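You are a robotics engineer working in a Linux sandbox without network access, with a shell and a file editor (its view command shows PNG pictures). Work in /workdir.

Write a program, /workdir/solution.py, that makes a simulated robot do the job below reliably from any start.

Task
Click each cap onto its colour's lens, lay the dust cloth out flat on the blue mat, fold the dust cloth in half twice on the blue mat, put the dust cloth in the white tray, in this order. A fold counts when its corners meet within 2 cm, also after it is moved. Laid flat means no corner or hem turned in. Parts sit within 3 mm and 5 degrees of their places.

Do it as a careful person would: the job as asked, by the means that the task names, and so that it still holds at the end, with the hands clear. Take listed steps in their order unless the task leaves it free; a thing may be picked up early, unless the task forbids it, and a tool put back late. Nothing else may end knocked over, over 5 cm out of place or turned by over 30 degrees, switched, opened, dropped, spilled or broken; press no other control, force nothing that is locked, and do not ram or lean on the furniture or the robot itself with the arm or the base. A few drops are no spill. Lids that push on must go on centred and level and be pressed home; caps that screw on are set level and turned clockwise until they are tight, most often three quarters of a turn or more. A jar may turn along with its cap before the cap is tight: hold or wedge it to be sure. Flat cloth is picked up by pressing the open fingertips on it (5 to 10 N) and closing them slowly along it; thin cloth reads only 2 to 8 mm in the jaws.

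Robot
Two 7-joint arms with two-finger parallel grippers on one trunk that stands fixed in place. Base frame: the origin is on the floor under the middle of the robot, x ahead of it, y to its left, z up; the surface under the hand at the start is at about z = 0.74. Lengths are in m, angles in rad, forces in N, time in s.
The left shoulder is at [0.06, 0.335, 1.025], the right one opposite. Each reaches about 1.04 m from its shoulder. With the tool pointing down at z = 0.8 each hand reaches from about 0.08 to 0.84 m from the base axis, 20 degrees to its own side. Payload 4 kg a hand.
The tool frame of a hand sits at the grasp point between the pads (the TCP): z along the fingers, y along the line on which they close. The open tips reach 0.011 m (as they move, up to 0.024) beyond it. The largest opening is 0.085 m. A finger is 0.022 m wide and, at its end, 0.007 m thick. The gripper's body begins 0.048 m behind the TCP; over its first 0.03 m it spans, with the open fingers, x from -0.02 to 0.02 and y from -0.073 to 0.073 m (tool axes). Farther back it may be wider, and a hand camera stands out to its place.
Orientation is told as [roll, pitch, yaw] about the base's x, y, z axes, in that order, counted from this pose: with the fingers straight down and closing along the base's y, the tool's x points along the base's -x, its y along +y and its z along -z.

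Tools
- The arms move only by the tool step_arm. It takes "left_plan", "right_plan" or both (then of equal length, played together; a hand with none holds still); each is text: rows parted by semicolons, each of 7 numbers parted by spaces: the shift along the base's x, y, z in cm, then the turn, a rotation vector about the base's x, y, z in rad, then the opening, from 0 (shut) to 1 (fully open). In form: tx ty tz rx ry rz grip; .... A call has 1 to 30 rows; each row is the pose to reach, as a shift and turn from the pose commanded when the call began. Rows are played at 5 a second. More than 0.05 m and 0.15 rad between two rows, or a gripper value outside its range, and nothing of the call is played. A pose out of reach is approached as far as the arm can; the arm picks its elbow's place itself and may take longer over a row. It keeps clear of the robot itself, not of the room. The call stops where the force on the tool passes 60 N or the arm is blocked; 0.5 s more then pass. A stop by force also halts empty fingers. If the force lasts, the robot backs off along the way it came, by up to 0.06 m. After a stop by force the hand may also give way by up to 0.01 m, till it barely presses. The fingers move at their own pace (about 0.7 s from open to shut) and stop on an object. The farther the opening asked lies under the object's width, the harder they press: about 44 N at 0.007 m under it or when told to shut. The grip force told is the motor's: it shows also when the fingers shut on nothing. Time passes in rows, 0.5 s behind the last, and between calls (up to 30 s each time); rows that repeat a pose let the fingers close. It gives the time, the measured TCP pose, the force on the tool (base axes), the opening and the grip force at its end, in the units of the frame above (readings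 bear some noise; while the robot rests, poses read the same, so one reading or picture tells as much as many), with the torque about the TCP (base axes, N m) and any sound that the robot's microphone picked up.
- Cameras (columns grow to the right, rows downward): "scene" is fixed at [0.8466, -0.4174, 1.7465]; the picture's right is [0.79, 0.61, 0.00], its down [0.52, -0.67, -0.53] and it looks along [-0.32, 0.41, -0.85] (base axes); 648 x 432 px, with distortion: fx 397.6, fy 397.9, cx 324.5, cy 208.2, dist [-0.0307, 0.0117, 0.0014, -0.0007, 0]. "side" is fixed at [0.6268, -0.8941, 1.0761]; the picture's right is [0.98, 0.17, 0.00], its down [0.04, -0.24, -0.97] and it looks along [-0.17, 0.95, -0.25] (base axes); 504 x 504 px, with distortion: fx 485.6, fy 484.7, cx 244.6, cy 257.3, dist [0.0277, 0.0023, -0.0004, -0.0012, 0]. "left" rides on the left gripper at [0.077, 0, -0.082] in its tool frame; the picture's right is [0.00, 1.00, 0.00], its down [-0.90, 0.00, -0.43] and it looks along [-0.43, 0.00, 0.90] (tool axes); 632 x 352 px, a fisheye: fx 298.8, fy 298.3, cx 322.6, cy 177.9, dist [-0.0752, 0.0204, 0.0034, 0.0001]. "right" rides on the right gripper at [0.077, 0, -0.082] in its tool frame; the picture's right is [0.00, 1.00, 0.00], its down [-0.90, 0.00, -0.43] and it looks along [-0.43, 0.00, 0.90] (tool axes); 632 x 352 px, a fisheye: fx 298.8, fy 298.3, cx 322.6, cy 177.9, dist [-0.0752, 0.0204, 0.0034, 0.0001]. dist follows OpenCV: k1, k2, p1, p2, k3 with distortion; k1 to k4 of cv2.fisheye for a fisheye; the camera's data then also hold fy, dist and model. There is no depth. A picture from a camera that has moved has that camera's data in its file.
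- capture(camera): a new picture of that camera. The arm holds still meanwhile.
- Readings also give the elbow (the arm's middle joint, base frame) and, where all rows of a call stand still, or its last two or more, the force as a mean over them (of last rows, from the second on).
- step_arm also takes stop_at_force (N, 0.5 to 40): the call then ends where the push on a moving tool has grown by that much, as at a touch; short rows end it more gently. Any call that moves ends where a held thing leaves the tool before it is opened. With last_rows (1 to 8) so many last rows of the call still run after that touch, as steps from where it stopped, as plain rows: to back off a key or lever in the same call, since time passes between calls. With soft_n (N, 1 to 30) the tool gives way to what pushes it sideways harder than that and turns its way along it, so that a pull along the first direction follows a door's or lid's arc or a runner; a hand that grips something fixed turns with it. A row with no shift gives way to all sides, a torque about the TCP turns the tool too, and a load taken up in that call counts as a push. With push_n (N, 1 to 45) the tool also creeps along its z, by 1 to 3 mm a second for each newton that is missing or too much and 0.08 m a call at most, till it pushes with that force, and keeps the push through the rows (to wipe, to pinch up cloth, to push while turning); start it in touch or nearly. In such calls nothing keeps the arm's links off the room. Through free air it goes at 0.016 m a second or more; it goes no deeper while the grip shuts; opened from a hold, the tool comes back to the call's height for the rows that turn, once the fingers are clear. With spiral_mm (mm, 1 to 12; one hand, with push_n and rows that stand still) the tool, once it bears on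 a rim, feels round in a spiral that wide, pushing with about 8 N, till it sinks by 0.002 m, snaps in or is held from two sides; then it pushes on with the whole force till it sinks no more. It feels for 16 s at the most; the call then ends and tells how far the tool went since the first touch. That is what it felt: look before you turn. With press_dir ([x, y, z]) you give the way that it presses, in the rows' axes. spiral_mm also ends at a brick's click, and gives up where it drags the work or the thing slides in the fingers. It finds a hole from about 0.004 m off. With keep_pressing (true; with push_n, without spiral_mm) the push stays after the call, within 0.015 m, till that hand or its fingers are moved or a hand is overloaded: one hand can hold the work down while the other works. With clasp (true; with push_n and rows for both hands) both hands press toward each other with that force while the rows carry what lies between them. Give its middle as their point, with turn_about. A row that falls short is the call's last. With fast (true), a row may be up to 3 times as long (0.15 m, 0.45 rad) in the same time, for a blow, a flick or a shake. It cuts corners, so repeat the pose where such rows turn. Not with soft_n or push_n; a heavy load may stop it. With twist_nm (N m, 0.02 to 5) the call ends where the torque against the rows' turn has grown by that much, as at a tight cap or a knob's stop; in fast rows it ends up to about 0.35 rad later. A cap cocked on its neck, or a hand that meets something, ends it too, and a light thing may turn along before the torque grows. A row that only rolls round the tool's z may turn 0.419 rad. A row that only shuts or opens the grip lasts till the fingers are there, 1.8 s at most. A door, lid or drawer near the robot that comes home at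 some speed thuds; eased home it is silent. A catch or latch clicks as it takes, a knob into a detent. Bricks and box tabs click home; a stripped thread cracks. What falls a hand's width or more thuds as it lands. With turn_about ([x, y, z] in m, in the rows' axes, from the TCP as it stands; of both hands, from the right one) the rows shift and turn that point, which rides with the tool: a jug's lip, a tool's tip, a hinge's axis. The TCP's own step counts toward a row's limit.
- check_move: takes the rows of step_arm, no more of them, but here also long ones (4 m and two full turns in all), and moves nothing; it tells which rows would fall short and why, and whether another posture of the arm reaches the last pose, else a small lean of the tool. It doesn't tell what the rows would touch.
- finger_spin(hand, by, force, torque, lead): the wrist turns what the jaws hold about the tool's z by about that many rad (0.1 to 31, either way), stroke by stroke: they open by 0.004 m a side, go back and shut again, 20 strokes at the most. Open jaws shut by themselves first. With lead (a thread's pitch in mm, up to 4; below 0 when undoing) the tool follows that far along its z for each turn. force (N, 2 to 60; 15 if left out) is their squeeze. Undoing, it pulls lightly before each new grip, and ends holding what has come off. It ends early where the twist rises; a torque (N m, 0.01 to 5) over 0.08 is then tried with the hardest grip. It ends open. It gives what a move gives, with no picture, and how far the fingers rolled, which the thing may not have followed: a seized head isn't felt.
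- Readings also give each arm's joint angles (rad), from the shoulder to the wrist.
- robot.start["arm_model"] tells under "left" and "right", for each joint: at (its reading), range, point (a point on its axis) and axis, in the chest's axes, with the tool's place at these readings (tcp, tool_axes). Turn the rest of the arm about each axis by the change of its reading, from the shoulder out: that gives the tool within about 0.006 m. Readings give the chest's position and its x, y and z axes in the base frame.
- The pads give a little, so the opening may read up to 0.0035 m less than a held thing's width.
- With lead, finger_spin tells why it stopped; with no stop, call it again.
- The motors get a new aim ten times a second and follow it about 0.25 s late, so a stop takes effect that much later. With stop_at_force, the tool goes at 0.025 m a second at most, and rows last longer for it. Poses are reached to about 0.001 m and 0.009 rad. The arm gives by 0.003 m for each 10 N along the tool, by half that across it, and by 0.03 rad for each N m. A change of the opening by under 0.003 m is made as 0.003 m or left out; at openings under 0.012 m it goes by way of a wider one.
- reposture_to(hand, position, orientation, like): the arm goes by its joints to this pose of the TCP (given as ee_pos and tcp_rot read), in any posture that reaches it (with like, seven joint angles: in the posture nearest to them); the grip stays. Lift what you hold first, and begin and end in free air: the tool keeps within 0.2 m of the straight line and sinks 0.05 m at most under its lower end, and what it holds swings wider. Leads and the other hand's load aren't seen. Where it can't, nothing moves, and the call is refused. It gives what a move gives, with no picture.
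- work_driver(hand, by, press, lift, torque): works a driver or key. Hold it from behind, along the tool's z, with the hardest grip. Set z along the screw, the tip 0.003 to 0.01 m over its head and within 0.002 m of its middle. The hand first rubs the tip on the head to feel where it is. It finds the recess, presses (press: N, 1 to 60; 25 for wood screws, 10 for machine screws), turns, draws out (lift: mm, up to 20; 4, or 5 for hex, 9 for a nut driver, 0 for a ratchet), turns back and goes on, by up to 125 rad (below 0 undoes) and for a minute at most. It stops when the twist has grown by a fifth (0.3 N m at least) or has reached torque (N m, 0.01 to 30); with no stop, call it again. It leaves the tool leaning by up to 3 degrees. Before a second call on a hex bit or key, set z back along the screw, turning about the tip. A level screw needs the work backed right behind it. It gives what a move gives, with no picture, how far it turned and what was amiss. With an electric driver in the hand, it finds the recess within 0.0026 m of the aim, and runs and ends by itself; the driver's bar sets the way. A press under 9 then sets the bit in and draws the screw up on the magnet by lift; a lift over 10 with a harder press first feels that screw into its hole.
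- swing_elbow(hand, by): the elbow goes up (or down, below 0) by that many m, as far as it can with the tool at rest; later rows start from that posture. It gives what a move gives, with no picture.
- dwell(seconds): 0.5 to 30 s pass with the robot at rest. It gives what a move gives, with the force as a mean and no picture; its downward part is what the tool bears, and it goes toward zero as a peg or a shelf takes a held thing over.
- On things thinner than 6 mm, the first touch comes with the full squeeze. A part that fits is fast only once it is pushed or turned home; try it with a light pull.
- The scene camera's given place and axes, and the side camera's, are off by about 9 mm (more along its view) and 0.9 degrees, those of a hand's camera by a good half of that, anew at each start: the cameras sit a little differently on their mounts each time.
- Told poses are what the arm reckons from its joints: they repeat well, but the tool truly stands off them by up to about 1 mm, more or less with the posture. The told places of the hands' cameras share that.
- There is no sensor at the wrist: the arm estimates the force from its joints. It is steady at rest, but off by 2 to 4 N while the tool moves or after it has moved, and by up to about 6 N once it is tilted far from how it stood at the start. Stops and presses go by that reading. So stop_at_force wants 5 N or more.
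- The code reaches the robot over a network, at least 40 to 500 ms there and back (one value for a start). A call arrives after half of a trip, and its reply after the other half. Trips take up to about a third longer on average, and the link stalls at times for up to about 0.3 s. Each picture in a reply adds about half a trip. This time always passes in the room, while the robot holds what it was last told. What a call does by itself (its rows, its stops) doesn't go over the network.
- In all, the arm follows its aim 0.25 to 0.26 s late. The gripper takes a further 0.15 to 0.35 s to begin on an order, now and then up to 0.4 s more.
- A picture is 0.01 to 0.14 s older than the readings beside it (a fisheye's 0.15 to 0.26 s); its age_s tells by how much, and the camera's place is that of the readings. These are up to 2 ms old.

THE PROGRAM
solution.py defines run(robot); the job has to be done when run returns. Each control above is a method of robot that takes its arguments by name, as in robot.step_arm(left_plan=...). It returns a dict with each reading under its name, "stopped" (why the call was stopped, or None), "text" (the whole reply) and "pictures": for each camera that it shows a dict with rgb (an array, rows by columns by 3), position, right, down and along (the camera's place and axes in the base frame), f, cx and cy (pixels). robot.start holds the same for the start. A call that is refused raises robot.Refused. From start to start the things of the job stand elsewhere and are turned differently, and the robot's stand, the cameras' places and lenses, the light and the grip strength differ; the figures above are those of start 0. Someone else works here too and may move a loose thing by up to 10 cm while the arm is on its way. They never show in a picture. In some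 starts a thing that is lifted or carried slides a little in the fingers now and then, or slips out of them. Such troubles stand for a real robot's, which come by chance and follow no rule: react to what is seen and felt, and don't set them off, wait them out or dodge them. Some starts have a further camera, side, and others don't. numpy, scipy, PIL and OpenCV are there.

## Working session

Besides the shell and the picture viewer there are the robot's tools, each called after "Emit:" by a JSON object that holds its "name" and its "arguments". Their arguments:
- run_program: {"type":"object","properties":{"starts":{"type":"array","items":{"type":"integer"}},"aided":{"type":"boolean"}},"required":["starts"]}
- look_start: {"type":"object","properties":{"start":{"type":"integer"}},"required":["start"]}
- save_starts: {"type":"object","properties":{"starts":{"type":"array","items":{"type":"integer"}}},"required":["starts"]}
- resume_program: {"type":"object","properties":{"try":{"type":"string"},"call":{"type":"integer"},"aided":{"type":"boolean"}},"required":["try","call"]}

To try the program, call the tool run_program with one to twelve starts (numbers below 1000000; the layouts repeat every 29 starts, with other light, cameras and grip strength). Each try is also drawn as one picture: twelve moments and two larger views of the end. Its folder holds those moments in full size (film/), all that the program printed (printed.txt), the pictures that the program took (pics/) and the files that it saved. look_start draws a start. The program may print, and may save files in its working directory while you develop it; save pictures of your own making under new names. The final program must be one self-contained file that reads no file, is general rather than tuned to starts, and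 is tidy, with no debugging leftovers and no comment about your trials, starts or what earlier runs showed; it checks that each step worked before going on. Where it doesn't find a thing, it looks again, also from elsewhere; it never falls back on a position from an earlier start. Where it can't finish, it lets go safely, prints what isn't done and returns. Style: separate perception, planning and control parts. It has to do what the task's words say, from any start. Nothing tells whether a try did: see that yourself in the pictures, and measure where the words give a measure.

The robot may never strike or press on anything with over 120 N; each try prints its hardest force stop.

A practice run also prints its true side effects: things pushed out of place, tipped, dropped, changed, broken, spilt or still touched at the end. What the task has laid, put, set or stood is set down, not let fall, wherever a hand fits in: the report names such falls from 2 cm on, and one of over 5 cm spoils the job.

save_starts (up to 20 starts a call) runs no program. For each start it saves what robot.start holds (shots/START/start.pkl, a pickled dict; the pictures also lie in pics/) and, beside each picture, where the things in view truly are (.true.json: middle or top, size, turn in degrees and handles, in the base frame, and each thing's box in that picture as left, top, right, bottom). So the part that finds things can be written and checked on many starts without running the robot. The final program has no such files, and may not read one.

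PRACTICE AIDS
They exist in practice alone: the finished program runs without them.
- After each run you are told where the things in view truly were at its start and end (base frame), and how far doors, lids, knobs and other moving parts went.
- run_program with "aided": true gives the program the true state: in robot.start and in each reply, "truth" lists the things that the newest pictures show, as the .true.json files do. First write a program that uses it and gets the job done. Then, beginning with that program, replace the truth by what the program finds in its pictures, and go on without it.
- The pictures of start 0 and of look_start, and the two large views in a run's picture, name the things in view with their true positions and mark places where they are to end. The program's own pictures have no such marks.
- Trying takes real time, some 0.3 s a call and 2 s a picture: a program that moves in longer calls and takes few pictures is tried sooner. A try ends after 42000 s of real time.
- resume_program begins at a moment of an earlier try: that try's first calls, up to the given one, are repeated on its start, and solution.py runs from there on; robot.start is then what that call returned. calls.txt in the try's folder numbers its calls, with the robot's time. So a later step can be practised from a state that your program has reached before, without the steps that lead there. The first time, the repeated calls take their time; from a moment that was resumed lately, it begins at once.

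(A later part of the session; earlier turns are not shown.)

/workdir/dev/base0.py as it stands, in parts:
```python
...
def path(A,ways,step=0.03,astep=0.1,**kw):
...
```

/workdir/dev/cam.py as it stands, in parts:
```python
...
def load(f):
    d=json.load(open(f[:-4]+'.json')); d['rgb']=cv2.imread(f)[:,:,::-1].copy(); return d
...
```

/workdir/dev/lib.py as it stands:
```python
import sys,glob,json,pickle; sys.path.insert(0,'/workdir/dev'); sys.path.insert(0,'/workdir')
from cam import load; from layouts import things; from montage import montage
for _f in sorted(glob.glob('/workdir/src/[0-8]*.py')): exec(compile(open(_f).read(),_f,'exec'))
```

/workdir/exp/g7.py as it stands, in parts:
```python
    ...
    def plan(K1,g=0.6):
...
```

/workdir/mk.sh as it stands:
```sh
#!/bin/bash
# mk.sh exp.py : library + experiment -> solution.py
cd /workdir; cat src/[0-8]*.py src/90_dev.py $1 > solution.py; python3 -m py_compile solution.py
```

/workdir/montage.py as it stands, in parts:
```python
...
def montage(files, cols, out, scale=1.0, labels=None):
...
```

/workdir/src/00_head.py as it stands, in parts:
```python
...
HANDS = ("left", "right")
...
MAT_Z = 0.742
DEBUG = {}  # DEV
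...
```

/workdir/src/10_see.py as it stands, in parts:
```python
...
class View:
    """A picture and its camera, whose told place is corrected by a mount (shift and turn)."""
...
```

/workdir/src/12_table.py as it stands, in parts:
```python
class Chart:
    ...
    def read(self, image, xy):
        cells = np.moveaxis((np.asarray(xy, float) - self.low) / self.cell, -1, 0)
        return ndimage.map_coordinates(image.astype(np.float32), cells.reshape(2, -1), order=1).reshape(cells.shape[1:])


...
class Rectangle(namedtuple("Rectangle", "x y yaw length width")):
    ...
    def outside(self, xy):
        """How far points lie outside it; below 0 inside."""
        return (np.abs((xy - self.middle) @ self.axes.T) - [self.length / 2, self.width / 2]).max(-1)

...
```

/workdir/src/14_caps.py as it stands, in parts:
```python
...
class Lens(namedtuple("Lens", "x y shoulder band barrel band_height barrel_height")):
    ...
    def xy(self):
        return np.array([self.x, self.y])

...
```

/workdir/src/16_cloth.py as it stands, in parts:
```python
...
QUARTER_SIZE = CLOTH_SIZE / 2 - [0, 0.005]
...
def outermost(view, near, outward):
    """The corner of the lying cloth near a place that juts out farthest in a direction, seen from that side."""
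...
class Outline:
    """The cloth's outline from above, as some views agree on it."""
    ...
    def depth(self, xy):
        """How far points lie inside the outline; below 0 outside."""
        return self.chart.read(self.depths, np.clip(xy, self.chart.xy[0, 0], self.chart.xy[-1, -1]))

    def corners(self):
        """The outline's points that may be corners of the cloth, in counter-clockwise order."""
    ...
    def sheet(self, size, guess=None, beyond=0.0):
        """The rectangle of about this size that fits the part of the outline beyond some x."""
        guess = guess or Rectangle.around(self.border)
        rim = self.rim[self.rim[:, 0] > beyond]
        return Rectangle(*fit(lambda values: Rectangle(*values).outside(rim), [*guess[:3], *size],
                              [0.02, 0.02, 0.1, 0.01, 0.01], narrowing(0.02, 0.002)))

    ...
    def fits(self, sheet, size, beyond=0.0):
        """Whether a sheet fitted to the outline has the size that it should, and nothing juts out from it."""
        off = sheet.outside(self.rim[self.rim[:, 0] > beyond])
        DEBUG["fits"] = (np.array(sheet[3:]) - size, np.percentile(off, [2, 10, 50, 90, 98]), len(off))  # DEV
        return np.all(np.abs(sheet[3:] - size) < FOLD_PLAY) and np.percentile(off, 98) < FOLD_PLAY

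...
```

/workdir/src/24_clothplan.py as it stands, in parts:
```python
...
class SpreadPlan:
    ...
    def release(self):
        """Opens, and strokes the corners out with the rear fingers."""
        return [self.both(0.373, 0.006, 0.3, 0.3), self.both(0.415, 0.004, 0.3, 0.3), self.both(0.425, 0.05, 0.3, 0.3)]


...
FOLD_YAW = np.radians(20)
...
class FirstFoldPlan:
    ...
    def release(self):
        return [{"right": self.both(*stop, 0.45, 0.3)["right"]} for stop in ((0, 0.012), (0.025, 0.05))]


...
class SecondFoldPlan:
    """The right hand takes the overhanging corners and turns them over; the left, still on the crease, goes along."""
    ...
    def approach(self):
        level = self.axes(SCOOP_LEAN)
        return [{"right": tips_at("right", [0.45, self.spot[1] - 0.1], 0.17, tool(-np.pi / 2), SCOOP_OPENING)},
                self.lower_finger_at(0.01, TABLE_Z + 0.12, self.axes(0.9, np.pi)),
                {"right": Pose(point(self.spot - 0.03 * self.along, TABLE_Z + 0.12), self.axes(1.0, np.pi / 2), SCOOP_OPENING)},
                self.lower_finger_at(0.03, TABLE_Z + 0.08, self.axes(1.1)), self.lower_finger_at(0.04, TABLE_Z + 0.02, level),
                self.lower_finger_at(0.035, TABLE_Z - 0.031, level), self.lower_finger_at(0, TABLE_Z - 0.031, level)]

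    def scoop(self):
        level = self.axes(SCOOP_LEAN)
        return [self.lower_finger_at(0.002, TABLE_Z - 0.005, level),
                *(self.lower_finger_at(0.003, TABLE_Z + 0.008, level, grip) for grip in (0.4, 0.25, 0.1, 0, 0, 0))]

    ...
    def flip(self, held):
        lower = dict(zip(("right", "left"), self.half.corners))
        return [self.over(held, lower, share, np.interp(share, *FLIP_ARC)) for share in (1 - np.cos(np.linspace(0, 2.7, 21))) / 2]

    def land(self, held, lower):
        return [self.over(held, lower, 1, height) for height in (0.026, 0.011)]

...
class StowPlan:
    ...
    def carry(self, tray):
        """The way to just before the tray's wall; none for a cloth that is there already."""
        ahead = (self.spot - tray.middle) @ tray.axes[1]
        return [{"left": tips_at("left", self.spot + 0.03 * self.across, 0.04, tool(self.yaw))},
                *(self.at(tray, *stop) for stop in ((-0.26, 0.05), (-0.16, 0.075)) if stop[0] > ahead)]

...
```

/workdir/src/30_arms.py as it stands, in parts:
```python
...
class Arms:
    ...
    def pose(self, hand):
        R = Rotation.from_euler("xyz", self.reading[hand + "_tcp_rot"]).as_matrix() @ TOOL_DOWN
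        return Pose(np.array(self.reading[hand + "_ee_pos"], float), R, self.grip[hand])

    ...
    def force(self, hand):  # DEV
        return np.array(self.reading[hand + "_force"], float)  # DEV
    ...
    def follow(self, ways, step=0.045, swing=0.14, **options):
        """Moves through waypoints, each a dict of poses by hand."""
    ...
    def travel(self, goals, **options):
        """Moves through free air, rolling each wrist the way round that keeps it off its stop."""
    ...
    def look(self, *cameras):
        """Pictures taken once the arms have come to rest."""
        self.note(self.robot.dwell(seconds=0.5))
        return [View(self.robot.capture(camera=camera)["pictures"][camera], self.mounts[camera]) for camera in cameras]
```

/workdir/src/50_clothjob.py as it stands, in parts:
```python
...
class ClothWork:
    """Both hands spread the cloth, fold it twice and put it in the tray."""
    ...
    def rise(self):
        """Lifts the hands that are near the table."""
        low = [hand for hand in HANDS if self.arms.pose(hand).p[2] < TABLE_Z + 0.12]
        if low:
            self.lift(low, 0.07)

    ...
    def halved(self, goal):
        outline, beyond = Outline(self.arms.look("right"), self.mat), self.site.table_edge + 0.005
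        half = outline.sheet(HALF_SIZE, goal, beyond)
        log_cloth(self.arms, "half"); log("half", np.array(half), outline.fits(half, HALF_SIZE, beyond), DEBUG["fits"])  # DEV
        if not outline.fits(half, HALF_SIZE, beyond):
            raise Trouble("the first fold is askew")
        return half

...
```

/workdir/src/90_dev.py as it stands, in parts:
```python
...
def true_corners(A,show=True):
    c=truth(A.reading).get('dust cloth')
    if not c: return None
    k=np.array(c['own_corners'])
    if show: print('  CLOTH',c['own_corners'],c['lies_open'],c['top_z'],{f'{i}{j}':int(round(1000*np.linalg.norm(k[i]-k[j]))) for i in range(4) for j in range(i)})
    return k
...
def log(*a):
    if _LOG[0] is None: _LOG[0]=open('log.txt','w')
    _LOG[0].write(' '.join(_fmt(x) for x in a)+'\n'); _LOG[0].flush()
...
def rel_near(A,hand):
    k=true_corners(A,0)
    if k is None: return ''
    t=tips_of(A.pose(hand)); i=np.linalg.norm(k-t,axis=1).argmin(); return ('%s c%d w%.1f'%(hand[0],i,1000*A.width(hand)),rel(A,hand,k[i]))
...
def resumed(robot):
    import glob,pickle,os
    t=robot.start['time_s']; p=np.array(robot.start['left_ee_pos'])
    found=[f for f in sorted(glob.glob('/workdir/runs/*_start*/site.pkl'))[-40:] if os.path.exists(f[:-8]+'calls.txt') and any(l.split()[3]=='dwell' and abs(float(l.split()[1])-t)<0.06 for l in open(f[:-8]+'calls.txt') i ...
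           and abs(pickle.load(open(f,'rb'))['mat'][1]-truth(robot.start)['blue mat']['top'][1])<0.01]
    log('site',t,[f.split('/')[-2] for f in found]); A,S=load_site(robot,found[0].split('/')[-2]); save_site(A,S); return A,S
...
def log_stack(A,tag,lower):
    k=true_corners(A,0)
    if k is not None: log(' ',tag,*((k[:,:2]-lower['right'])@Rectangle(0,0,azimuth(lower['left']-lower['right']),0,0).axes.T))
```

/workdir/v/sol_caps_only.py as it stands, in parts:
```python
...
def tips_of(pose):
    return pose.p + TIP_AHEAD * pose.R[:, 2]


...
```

View /workdir/v/m1.png

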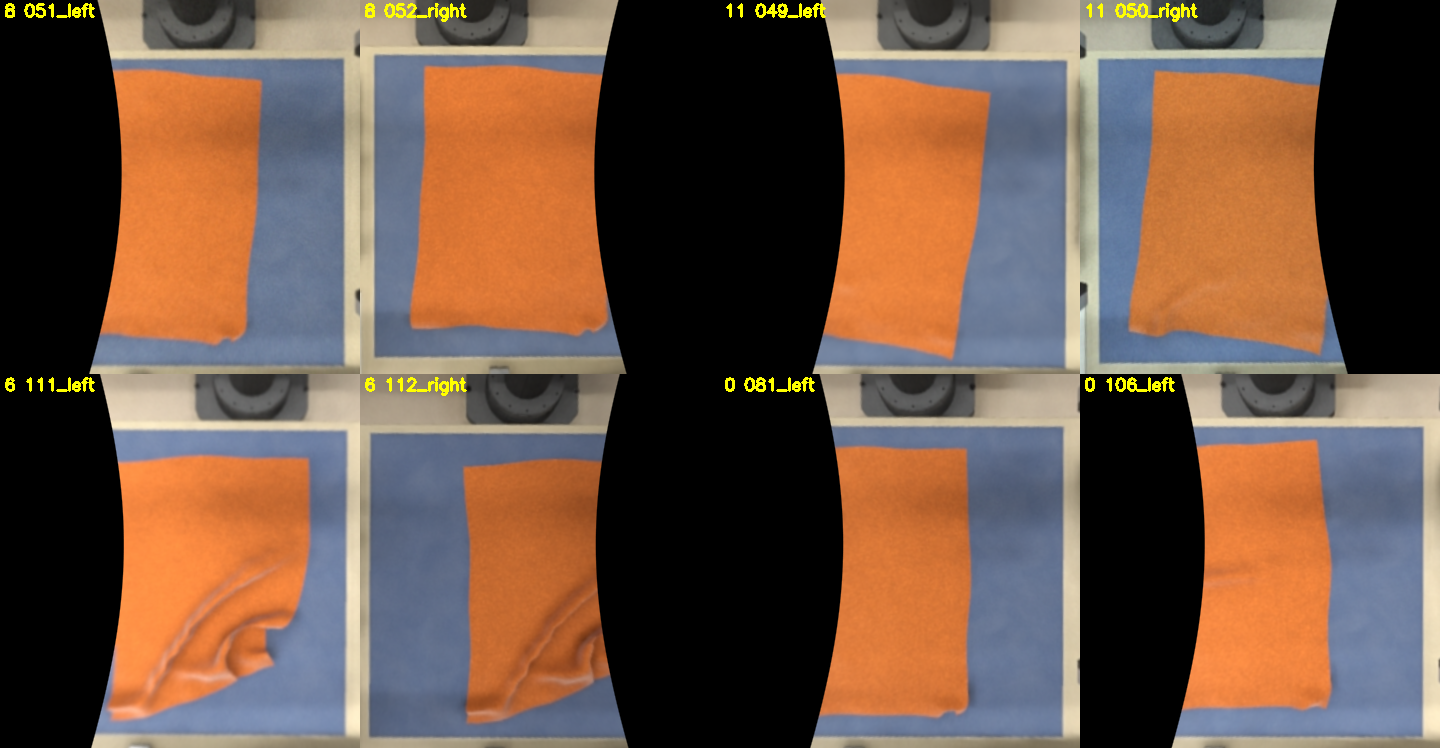

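```bash
cd /workdir && cp -r src src_bak_072 && cat exp/r4.py exp/r5.py; for s in 0 2 4 5 10 6; do echo "s$s: $(grep -n 'dwell' runs/072_start$s/calls.txt | awk '{printf "%s@%s ", $1,$2}' | sed 's/[0-9]*://g')"; done; head -3 runs/072_start0/calls.txt | cut -c1-150
```

```text
def hands_at(plan,corner,crease,bottom,s,height,lean=0.7):
    landing=bottom+(PAR['in']+[plan.overhang-0.018,0])@plan.half.axes
    span=(crease-corner)@plan.along-PAR['slack']
    landings=landing,landing+[span,PAR['far']]@plan.half.axes
    right,left=(a+(b-a)*(1+s)/2 for a,b in zip((corner,crease),landings))
    angle=np.arccos(-np.clip(s,-1,1)); angle=min(np.pi,angle*PAR['quick']); share=angle/np.pi
    R=plan.axes(max(lean,SCOOP_LEAN-share*(SCOOP_LEAN-lean)/0.7),angle)
    r=Pose(point(right,MAT_Z+0.003+height)-TIP_AHEAD*R[:,2],R,0)
    R=leaned(tool(plan.half.yaw+np.pi/2+angle),plan.half.yaw,-0.45)
    return {'right':r,'left':tips_at('left',left,max(0.011,height-PAR['lower']*np.sin(angle)),R)}
def fold2(A,S,W,half):
    plan=SecondFoldPlan(half,S.table_edge)
    first,*others=plan.approach(); A.travel(first); A.follow(others); A.follow(plan.scoop(),step=0.006)
    log(' scoop',plan.overhang,rel_near(A,'right'))
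    corner,crease=(tips_of(A.pose(h))[:2] for h in('right','left')); bottom=half.corners[0]
    k=true_corners(A,0); i0=np.linalg.norm(k[:,:2]-bottom,axis=1).argmin()
    def c0(): return true_corners(A,0)[i0][:2]
    def rel(): return [(c[:2]-bottom)@half.axes.T for c in true_corners(A,0)]
    arc=lambda s:np.interp(s,*PAR['arc'])
    for a,b in((0,10),(10,14),(14,18)):
        A.follow([hands_at(plan,corner,crease,bottom,s,arc(s)) for s in -np.cos(np.linspace(0,np.pi,25))[a:b]]); log('s',(c0()-bottom)@half.axes.T)
    for s,h in PAR['end']:
        way=hands_at(plan,corner,crease,c0(),s,h); A.follow([way],step=0.015); log('e',(c0()-bottom)@half.axes.T)
    log('flipped',rel()); A.look('right','left')
    ws=plan.release(way); A.follow(ws[:2],step=0.015); log('r off',rel()); A.follow(ws[2:],step=0.015)
    W.rise(); A.travel({'left':overview_pose('left',W.mat)}); W.lift(['right'],0.08); A.straighten('right',overview_pose('right',W.mat))
    W.overview(); log('end',rel())
def run(robot):
    A,S=resumed(robot); W=ClothWork(A,S); X=[-1,-0.95,-0.8,-0.5,-0.2,0.2,0.6]
    PAR.update(quick=1.2,lower=0.0,end=[(0.9,0.022),(1,0.011)]); PAR['in']=np.array([-0.002,0.037])
    PAR.update(variant([{'arc':(X,[0.01,0.045,0.078,0.1,0.09,0.065,0.04])},{'arc':(X,[0.01,0.04,0.07,0.085,0.07,0.045,0.03]),'lower':0.01}]))
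    try:
        fold2(A,S,W,W.halved(Rectangle(0.545,min(0.15,S.mat.y+0.17)-0.106,FOLD_YAW,0.2,0.3)))
    except Trouble as t:
        log('TROUBLE',t); log(A.reading['text'][:300]); log_cloth(A,'end'); A.look('scene')
def run(robot):
    global CLAMP_INSET,CLAMP_OPENING
    A,S=resumed(robot); W=ClothWork(A,S)
    CLAMP_INSET,CLAMP_OPENING=variant([(0.028,0.6),(0.045,0.8)])
    lift=W.lift
    def l2(h,z): lift(h,z); A.look('left')
    W.lift=l2
    try:
        W.stow(W.overview())
    except Trouble as t:
        log('TROUBLE',t); log(A.reading['text'][:300]); log_cloth(A,'end'); A.look('scene')
s0: 2@3.0 6@7.3 10@12.7 14@18.0 18@25.9 23@34.2 31@45.3 35@51.4 42@63.6 50@79.8 54@86.4 63@112.2 68@120.0 73@126.0 84@150.1 93@165.7 102@180.5 111@194.9 120@209.0 129@223.6 138@239.2 143@248.0 150@260.9 157@282.7 162@290.7 167@297.9 175@315.6 183@342.4 193@364.4 
s2: 2@4.4 6@9.8 10@15.2 14@20.4 18@28.1 23@36.6 30@50.9 39@81.4 44@89.1 49@99.4 57@116.0 65@145.2 75@167.9 83@183.8 89@193.6 97@212.9 102@220.6 109@236.6 118@260.1 127@283.6 
s4: 2@4.3 6@9.2 10@14.0 14@18.5 18@25.5 23@33.6 30@44.7 39@73.0 44@79.3 49@88.8 57@104.2 65@132.2 75@154.1 83@169.4 89@179.1 98@199.3 104@208.4 111@228.9 116@235.3 123@254.9 
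s5: 2@4.1 6@8.3 10@12.5 14@16.3 18@23.1 23@30.1 30@42.2 39@70.7 44@77.2 49@86.2 57@100.7 65@126.6 75@147.8 83@161.9 89@170.7 97@187.2 102@192.9 
s10: 2@4.1 6@8.5 10@12.9 14@16.9 18@23.6 23@30.3 30@41.4 39@63.6 44@70.1 49@78.5 57@93.6 65@120.4 75@141.3 83@154.7 89@163.0 97@181.6 103@191.2 110@207.5 115@215.1 123@225.4 127@230.7 134@248.6 144@282.7 149@288.4 156@302.9 165@326.1 170@333.0 177@344.1 186@369.1 192@377.2 199@394.2 204@403.9 212@417.6 216@422.6 224@431.8 228@436.7 236@446.3 240@451.6 248@464.3 
s6: 2@4.3 6@9.6 10@14.7 14@19.5 18@27.0 23@35.0 31@49.4 35@55.3 42@68.2 50@79.2 57@100.1 62@107.7 69@124.3 78@154.9 87@169.8 96@184.8 105@200.2 114@214.5 123@229.1 132@244.8 137@254.8 144@267.8 153@291.3 158@299.6 163@309.5 171@326.5 179@353.8 
1 1.7 s step_arm
2 3.0 s dwell
3 3.3 s capture
```

```bash
cd /workdir && ls -d src_bak_072 && python3 - <<'E'
import re
p='src/16_cloth.py'; s=open(p).read()
s=s.replace('''        """How far points lie inside the outline; below 0 outside."""
        return self.chart.read(self.depths, np.clip(xy, self.chart.xy[0, 0], self.chart.xy[-1, -1]))
''','''        """How far points lie inside the outline; below 0 outside."""
        charted = np.clip(xy, self.chart.xy[1, 1], self.chart.xy[-2, -2])
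        return self.chart.read(self.depths, charted) - np.linalg.norm(xy - charted, axis=-1)
''')
open(p,'w').write(s)
E
cat > dev/t_fit.py <<'E'
import pickle
from lib import *
for s in (0,2,4,5,10):
    r=f'runs/072_start{s}'; d=pickle.load(open(r+'/site.pkl','rb')); mat=Rectangle(*d['mat'])
    n=193 if s==0 else 75
    vs=[View(load(f'{r}/pics/{n+1+k:03d}_{h}.png'),d['mounts'][h]) for k,h in enumerate(HANDS)]
    o=Outline(vs,mat); f=o.sheet(QUARTER_SIZE); print(s,o.fits(f,QUARTER_SIZE),[np.round(1000*np.array(x),1) for x in DEBUG['fits'][:2]],DEBUG['fits'][2])
E
python3 dev/t_fit.py
```

```text
src_bak_072Traceback (most recent call last):
  File "/workdir/dev/t_fit.py", line 6, in <module>
    vs=[View(load(f'{r}/pics/{n+1+k:03d}_{h}.png'),d['mounts'][h]) for k,h in enumerate(HANDS)]
             ~~~~^^^^^^^^^^^^^^^^^^^^^^^^^^^^^^^^^
  File "/workdir/dev/cam.py", line 3, in load
    d=json.load(open(f[:-4]+'.json')); d['rgb']=cv2.imread(f)[:,:,::-1].copy(); return d
                ~~~~^^^^^^^^^^^^^^^^
FileNotFoundError: [Errno 2] No such file or directory: 'runs/072_start0/pics/194_left.json'
```

```bash
cd /workdir && cat > dev/t_fit.py <<'E'
import pickle
from lib import *
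def pics(r,t,hands=HANDS):
    """the pictures taken right after the dwell with this call number"""
    d=pickle.load(open(r+'/site.pkl','rb')); out=[]
    for h in hands:
        f=[f for f in sorted(glob.glob(f'{r}/pics/*{h}.png')) if t<int(f.split('/')[-1][:3])<=t+len(hands)]
        out.append(View(load(f[0]),d['mounts'][h]))
    return out,Rectangle(*d['mat'])
for s in (0,2,4,5,10):
    r=f'runs/072_start{s}'; print(sorted(f.split('/')[-1] for f in glob.glob(r+'/pics/*png'))[-3:] if s==0 else [f.split('/')[-1] for f in sorted(glob.glob(r+'/pics/0[78]*png'))])
E
python3 dev/t_fit.py; sed -n 57,78p runs/072_start4/calls.txt | cut -c1-100
```

```text
['220_right.png', '230_left.png', '231_right.png']
['076_right.png', '087_left.png', '088_right.png']
['072_right.png', '083_left.png', '084_right.png']
['072_right.png', '083_left.png', '084_right.png']
['072_right.png', '083_left.png', '084_right.png']
57 104.2 s dwell
58 104.3 s capture
59 107.0 s step_arm
60 115.9 s step_arm
61 118.0 s step_arm
62 121.5 s step_arm
63 128.3 s step_arm
64 130.9 s step_arm
65 132.2 s dwell
66 132.4 s capture
67 132.7 s capture
68 134.3 s step_arm
69 138.6 s step_arm
70 139.7 s step_arm
71 145.6 s step_arm
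72 146.6 s step_arm
73 151.3 s reposture_to
74 152.9 s step_arm
75 154.1 s dwell
76 154.2 s capture
77 154.5 s capture
78 156.2 s step_arm
```

```bash
cd /workdir && cat >> dev/lib.py <<'E'
def files(r,call):
    """pictures taken by the captures that follow this dwell call"""
    r='/workdir/runs/'+r; L=[l.split() for l in open(r+'/calls.txt') if len(l.split())>3 and l.split()[0].isdigit()]
    caps=[int(l[0]) for l in L if l[3]=='capture']; fs=[f for f in sorted(glob.glob(r+'/pics/*.png')) if not f.split('/')[-1].startswith('000')]
    caps=caps[len(caps)-len(fs):]; out=[]; k=call+1
    while k in caps: out.append(fs[caps.index(k)]); k+=1
    return out
def views(r,call):
    d=pickle.load(open(f'/workdir/runs/{r}/site.pkl','rb'))
    return [View(load(f),d['mounts'][f.split('_')[-1][:-4]]) for f in files(r,call)],Rectangle(*d['mat'])
def dwells(r):
    return [(int(l.split()[0]),float(l.split()[1])) for l in open(f'/workdir/runs/{r}/calls.txt') if len(l.split())>3 and l.split()[3]=='dwell']
E
cat > dev/t_fit.py <<'E'
from lib import *
for s in (0,2,4,5,10):
    o=Outline(*views(f'072_start{s}',193 if s==0 else 75)); f=o.sheet(QUARTER_SIZE); print(s,o.fits(f,QUARTER_SIZE),[np.round(1000*np.array(x),1) for x in DEBUG['fits'][:2]],DEBUG['fits'][2])
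E
python3 dev/t_fit.py
cat > exp/r6.py <<'E'
def staged(W,half):
    A=W.arms; plan=SecondFoldPlan(half,W.site.table_edge)
    first,*others=plan.approach(); A.travel(first); A.follow(others); A.follow(plan.scoop(),step=0.006)
    log(' scoop',plan.overhang,rel_near(A,'right'))
    held={h:tips_of(A.pose(h))[:2] for h in HANDS}; W.carry(plan.flip(held),0.045)
    lower={h:outermost(v,half.corners[e],[2*e-1,-1]@half.axes) for h,e,v in zip(HANDS,(1,0),A.look(*HANDS))}
    landing=plan.land(held,lower); A.follow(landing,step=0.015); log_stack(A,'landed',lower); A.look('right','left','scene')
    for k,w in enumerate(plan.release(landing[-1])):
        A.follow([w],step=0.015); log_stack(A,'step%d'%k,lower); log('    z',true_corners(A,0)[:,2]-MAT_Z,[A.force(h)/1000 for h in w]); A.look(*w)
    W.rise(); log_stack(A,'rise',lower)
def run(robot):
    A,S=resumed(robot); W=ClothWork(A,S)
    try:
        staged(W,W.halved(Rectangle(0.535,min(0.15,S.mat.y+0.17)-0.106,FOLD_YAW,0.2,0.3)))
    except Exception as t:
        log('TROUBLE',repr(t)); log(A.reading['text'][:300])
E
./mk.sh exp/r6.py
```

```text
0 True [array([1.5, 6. ]), array([-6. , -3.3,  0.1,  4.3,  7.6])] 498
2 True [array([-2. ,  6.5]), array([-4.2, -1.7,  0.1,  6.4, 12. ])] 731
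4 True [array([-1.6,  9.8]), array([-3.9, -2.3,  0.3,  4.8,  7.9])] 690
5 True [array([-2.8,  6.8]), array([-4.3, -1.9,  0.3,  5.3,  9.4])] 711
10 True [array([0.9, 6.6]), array([-6.4, -1.9,  0.2,  6.6, 10. ])] 704
```

Emit:
{"name": "resume_program", "arguments": {"try": "072_start4", "call": 57, "aided": true}}

```text
start 4: the program ran to its end; ended at 151 s after 29 calls; force stops 0; side effects: none; picture: runs/073_start4/film.png
truly, at the start (base frame, m): purple lens cap middle [0.671, -0.426, 0.746], turned -11.0 degrees; red lens cap middle [0.643, -0.478, 0.746], turned -110.0 degrees; yellow lens cap middle [0.497, -0.482, 0.746], turned 124.0 degrees; green lens cap middle [0.738, -0.486, 0.746], turned -13.0 degrees; blue lens cap middle [0.562, -0.482, 0.746], turned -177.0 degrees; dust cloth middle [0.682, -0.032, 0.751], its own corners [[0.506, -0.194, 0.743], [0.668, -0.167, 0.743], [0.862, 0.118, 0.761], [0.715, 0.091, 0.743]], 39% lying open; blue mat top [0.675, -0.06, 0.742], turned -90.0 degrees; white tray top [0.59, 0.328, 0.744], turned -94.0 degrees; chamber cover middle [0.58, -0.62, 0.757], turned -90.0 degrees; scrap tray middle [0.72, -0.62, 0.751], turned -90.0 degrees
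truly, at the end (base frame, m): purple lens cap middle [0.671, -0.426, 0.746], turned -11.0 degrees; red lens cap middle [0.643, -0.478, 0.746], turned -110.0 degrees; yellow lens cap middle [0.497, -0.482, 0.746], turned 124.0 degrees; green lens cap middle [0.738, -0.486, 0.746], turned -13.0 degrees; blue lens cap middle [0.562, -0.482, 0.746], turned -177.0 degrees; dust cloth middle [0.56, -0.074, 0.749], its own corners [[0.505, -0.176, 0.746], [0.499, -0.165, 0.748], [0.493, -0.159, 0.748], [0.505, -0.174, 0.748]], 26% lying open; blue mat top [0.675, -0.06, 0.742], turned -90.0 degrees; white tray top [0.59, 0.328, 0.744], turned -94.0 degrees; white tray middle [0.59, 0.328, 0.755], turned -94.0 degrees
```

```bash
cd /workdir && cat runs/073_start4/log.txt | cut -c1-200; ls runs/073_start4/pics | tr '\n' ' '; cat dev/strip.py
```

```text
site 104.2000 (072_start4)
 CLOTH half t105 [501 -169 746] [405 111 730] 21:4 30:2 open 0.51 top 0.770
half [537 3.2 389 198 299] True ([-1.1 1.0] [-1.6 -1.1 -0.0 1.2 2.1] 499)
 scoop 0.0317 (r c1 w2.5 [-16.1 0.6 -13.4])
  landed [0.3 -9.0] [4.2 7.8] [2.6 11.7] [2.0 -7.6]
  step0 [0.3 -9.0] [4.7 6.5] [3.2 15.8] [2.0 -7.6]
    z [5.0 27 25 7.0] ([1.0 0.9 0.0])
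  step1 [0.3 -9.0] [-1.3 2.5] [-4.1 11.3] [1.0 -7.2]
    z [4.0 5.0 5.0 5.0] ([0.6 1.3 0.1])
  step2 [0.3 -9.0] [-0.9 3.5] [-4.1 11.3] [1.0 -7.2]
    z [4.0 6.0 6.0 6.0] ([1.2 0.8 -0.6])
  step3 [0.3 -9.0] [-0.9 3.5] [-4.1 11.3] [1.0 -7.2]
    z [4.0 6.0 6.0 6.0] ([-0.6 0.3 -0.9])
  rise [0.3 -9.0] [-0.9 3.5] [-4.1 11.3] [1.0 -7.2]
075_right.json 075_right.png 085_left.json 085_left.png 086_right.json 086_right.png 090_right.json 090_right.png 091_left.json 091_left.png 092_scene.json 092_scene.png 095_right.json 095_right.png 099_right.json 099_right.png 102_left.json 102_left.png 105_left.json 105_left.png import sys,glob,cv2
sys.path.insert(0,'/workdir/dev')
from lib import *
# strip.py cols scale run_start:cam:idx ... : middle parts of pictures
ims=[];lab=[]
for a in sys.argv[3:]:
    r,cam,k=a.split(':'); f=sorted(glob.glob(f'/workdir/runs/{r}/pics/*{cam}.png'))[int(k)]
    im=cv2.imread(f); im=cv2.resize(im[:352,90:540],None,fx=float(sys.argv[2]),fy=float(sys.argv[2]),interpolation=cv2.INTER_AREA); ims.append(im); lab.append(r.replace('_start','/')+' '+f.split('/')[-1][:-4])
montage(ims,int(sys.argv[1]),'/workdir/v/m1.png',1,lab)
```

```bash
cd /workdir && python3 - <<'E'
import sys; sys.path.insert(0,'dev')
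from lib import *
fs=['086_right','090_right','099_right','085_left','091_left','105_left']
ims=[cv2.imread(f'runs/073_start4/pics/{f}.png')[:,60:570] for f in fs]
montage(ims,3,'v/m1.png',1,fs)
E
```

```text
(no output)
```

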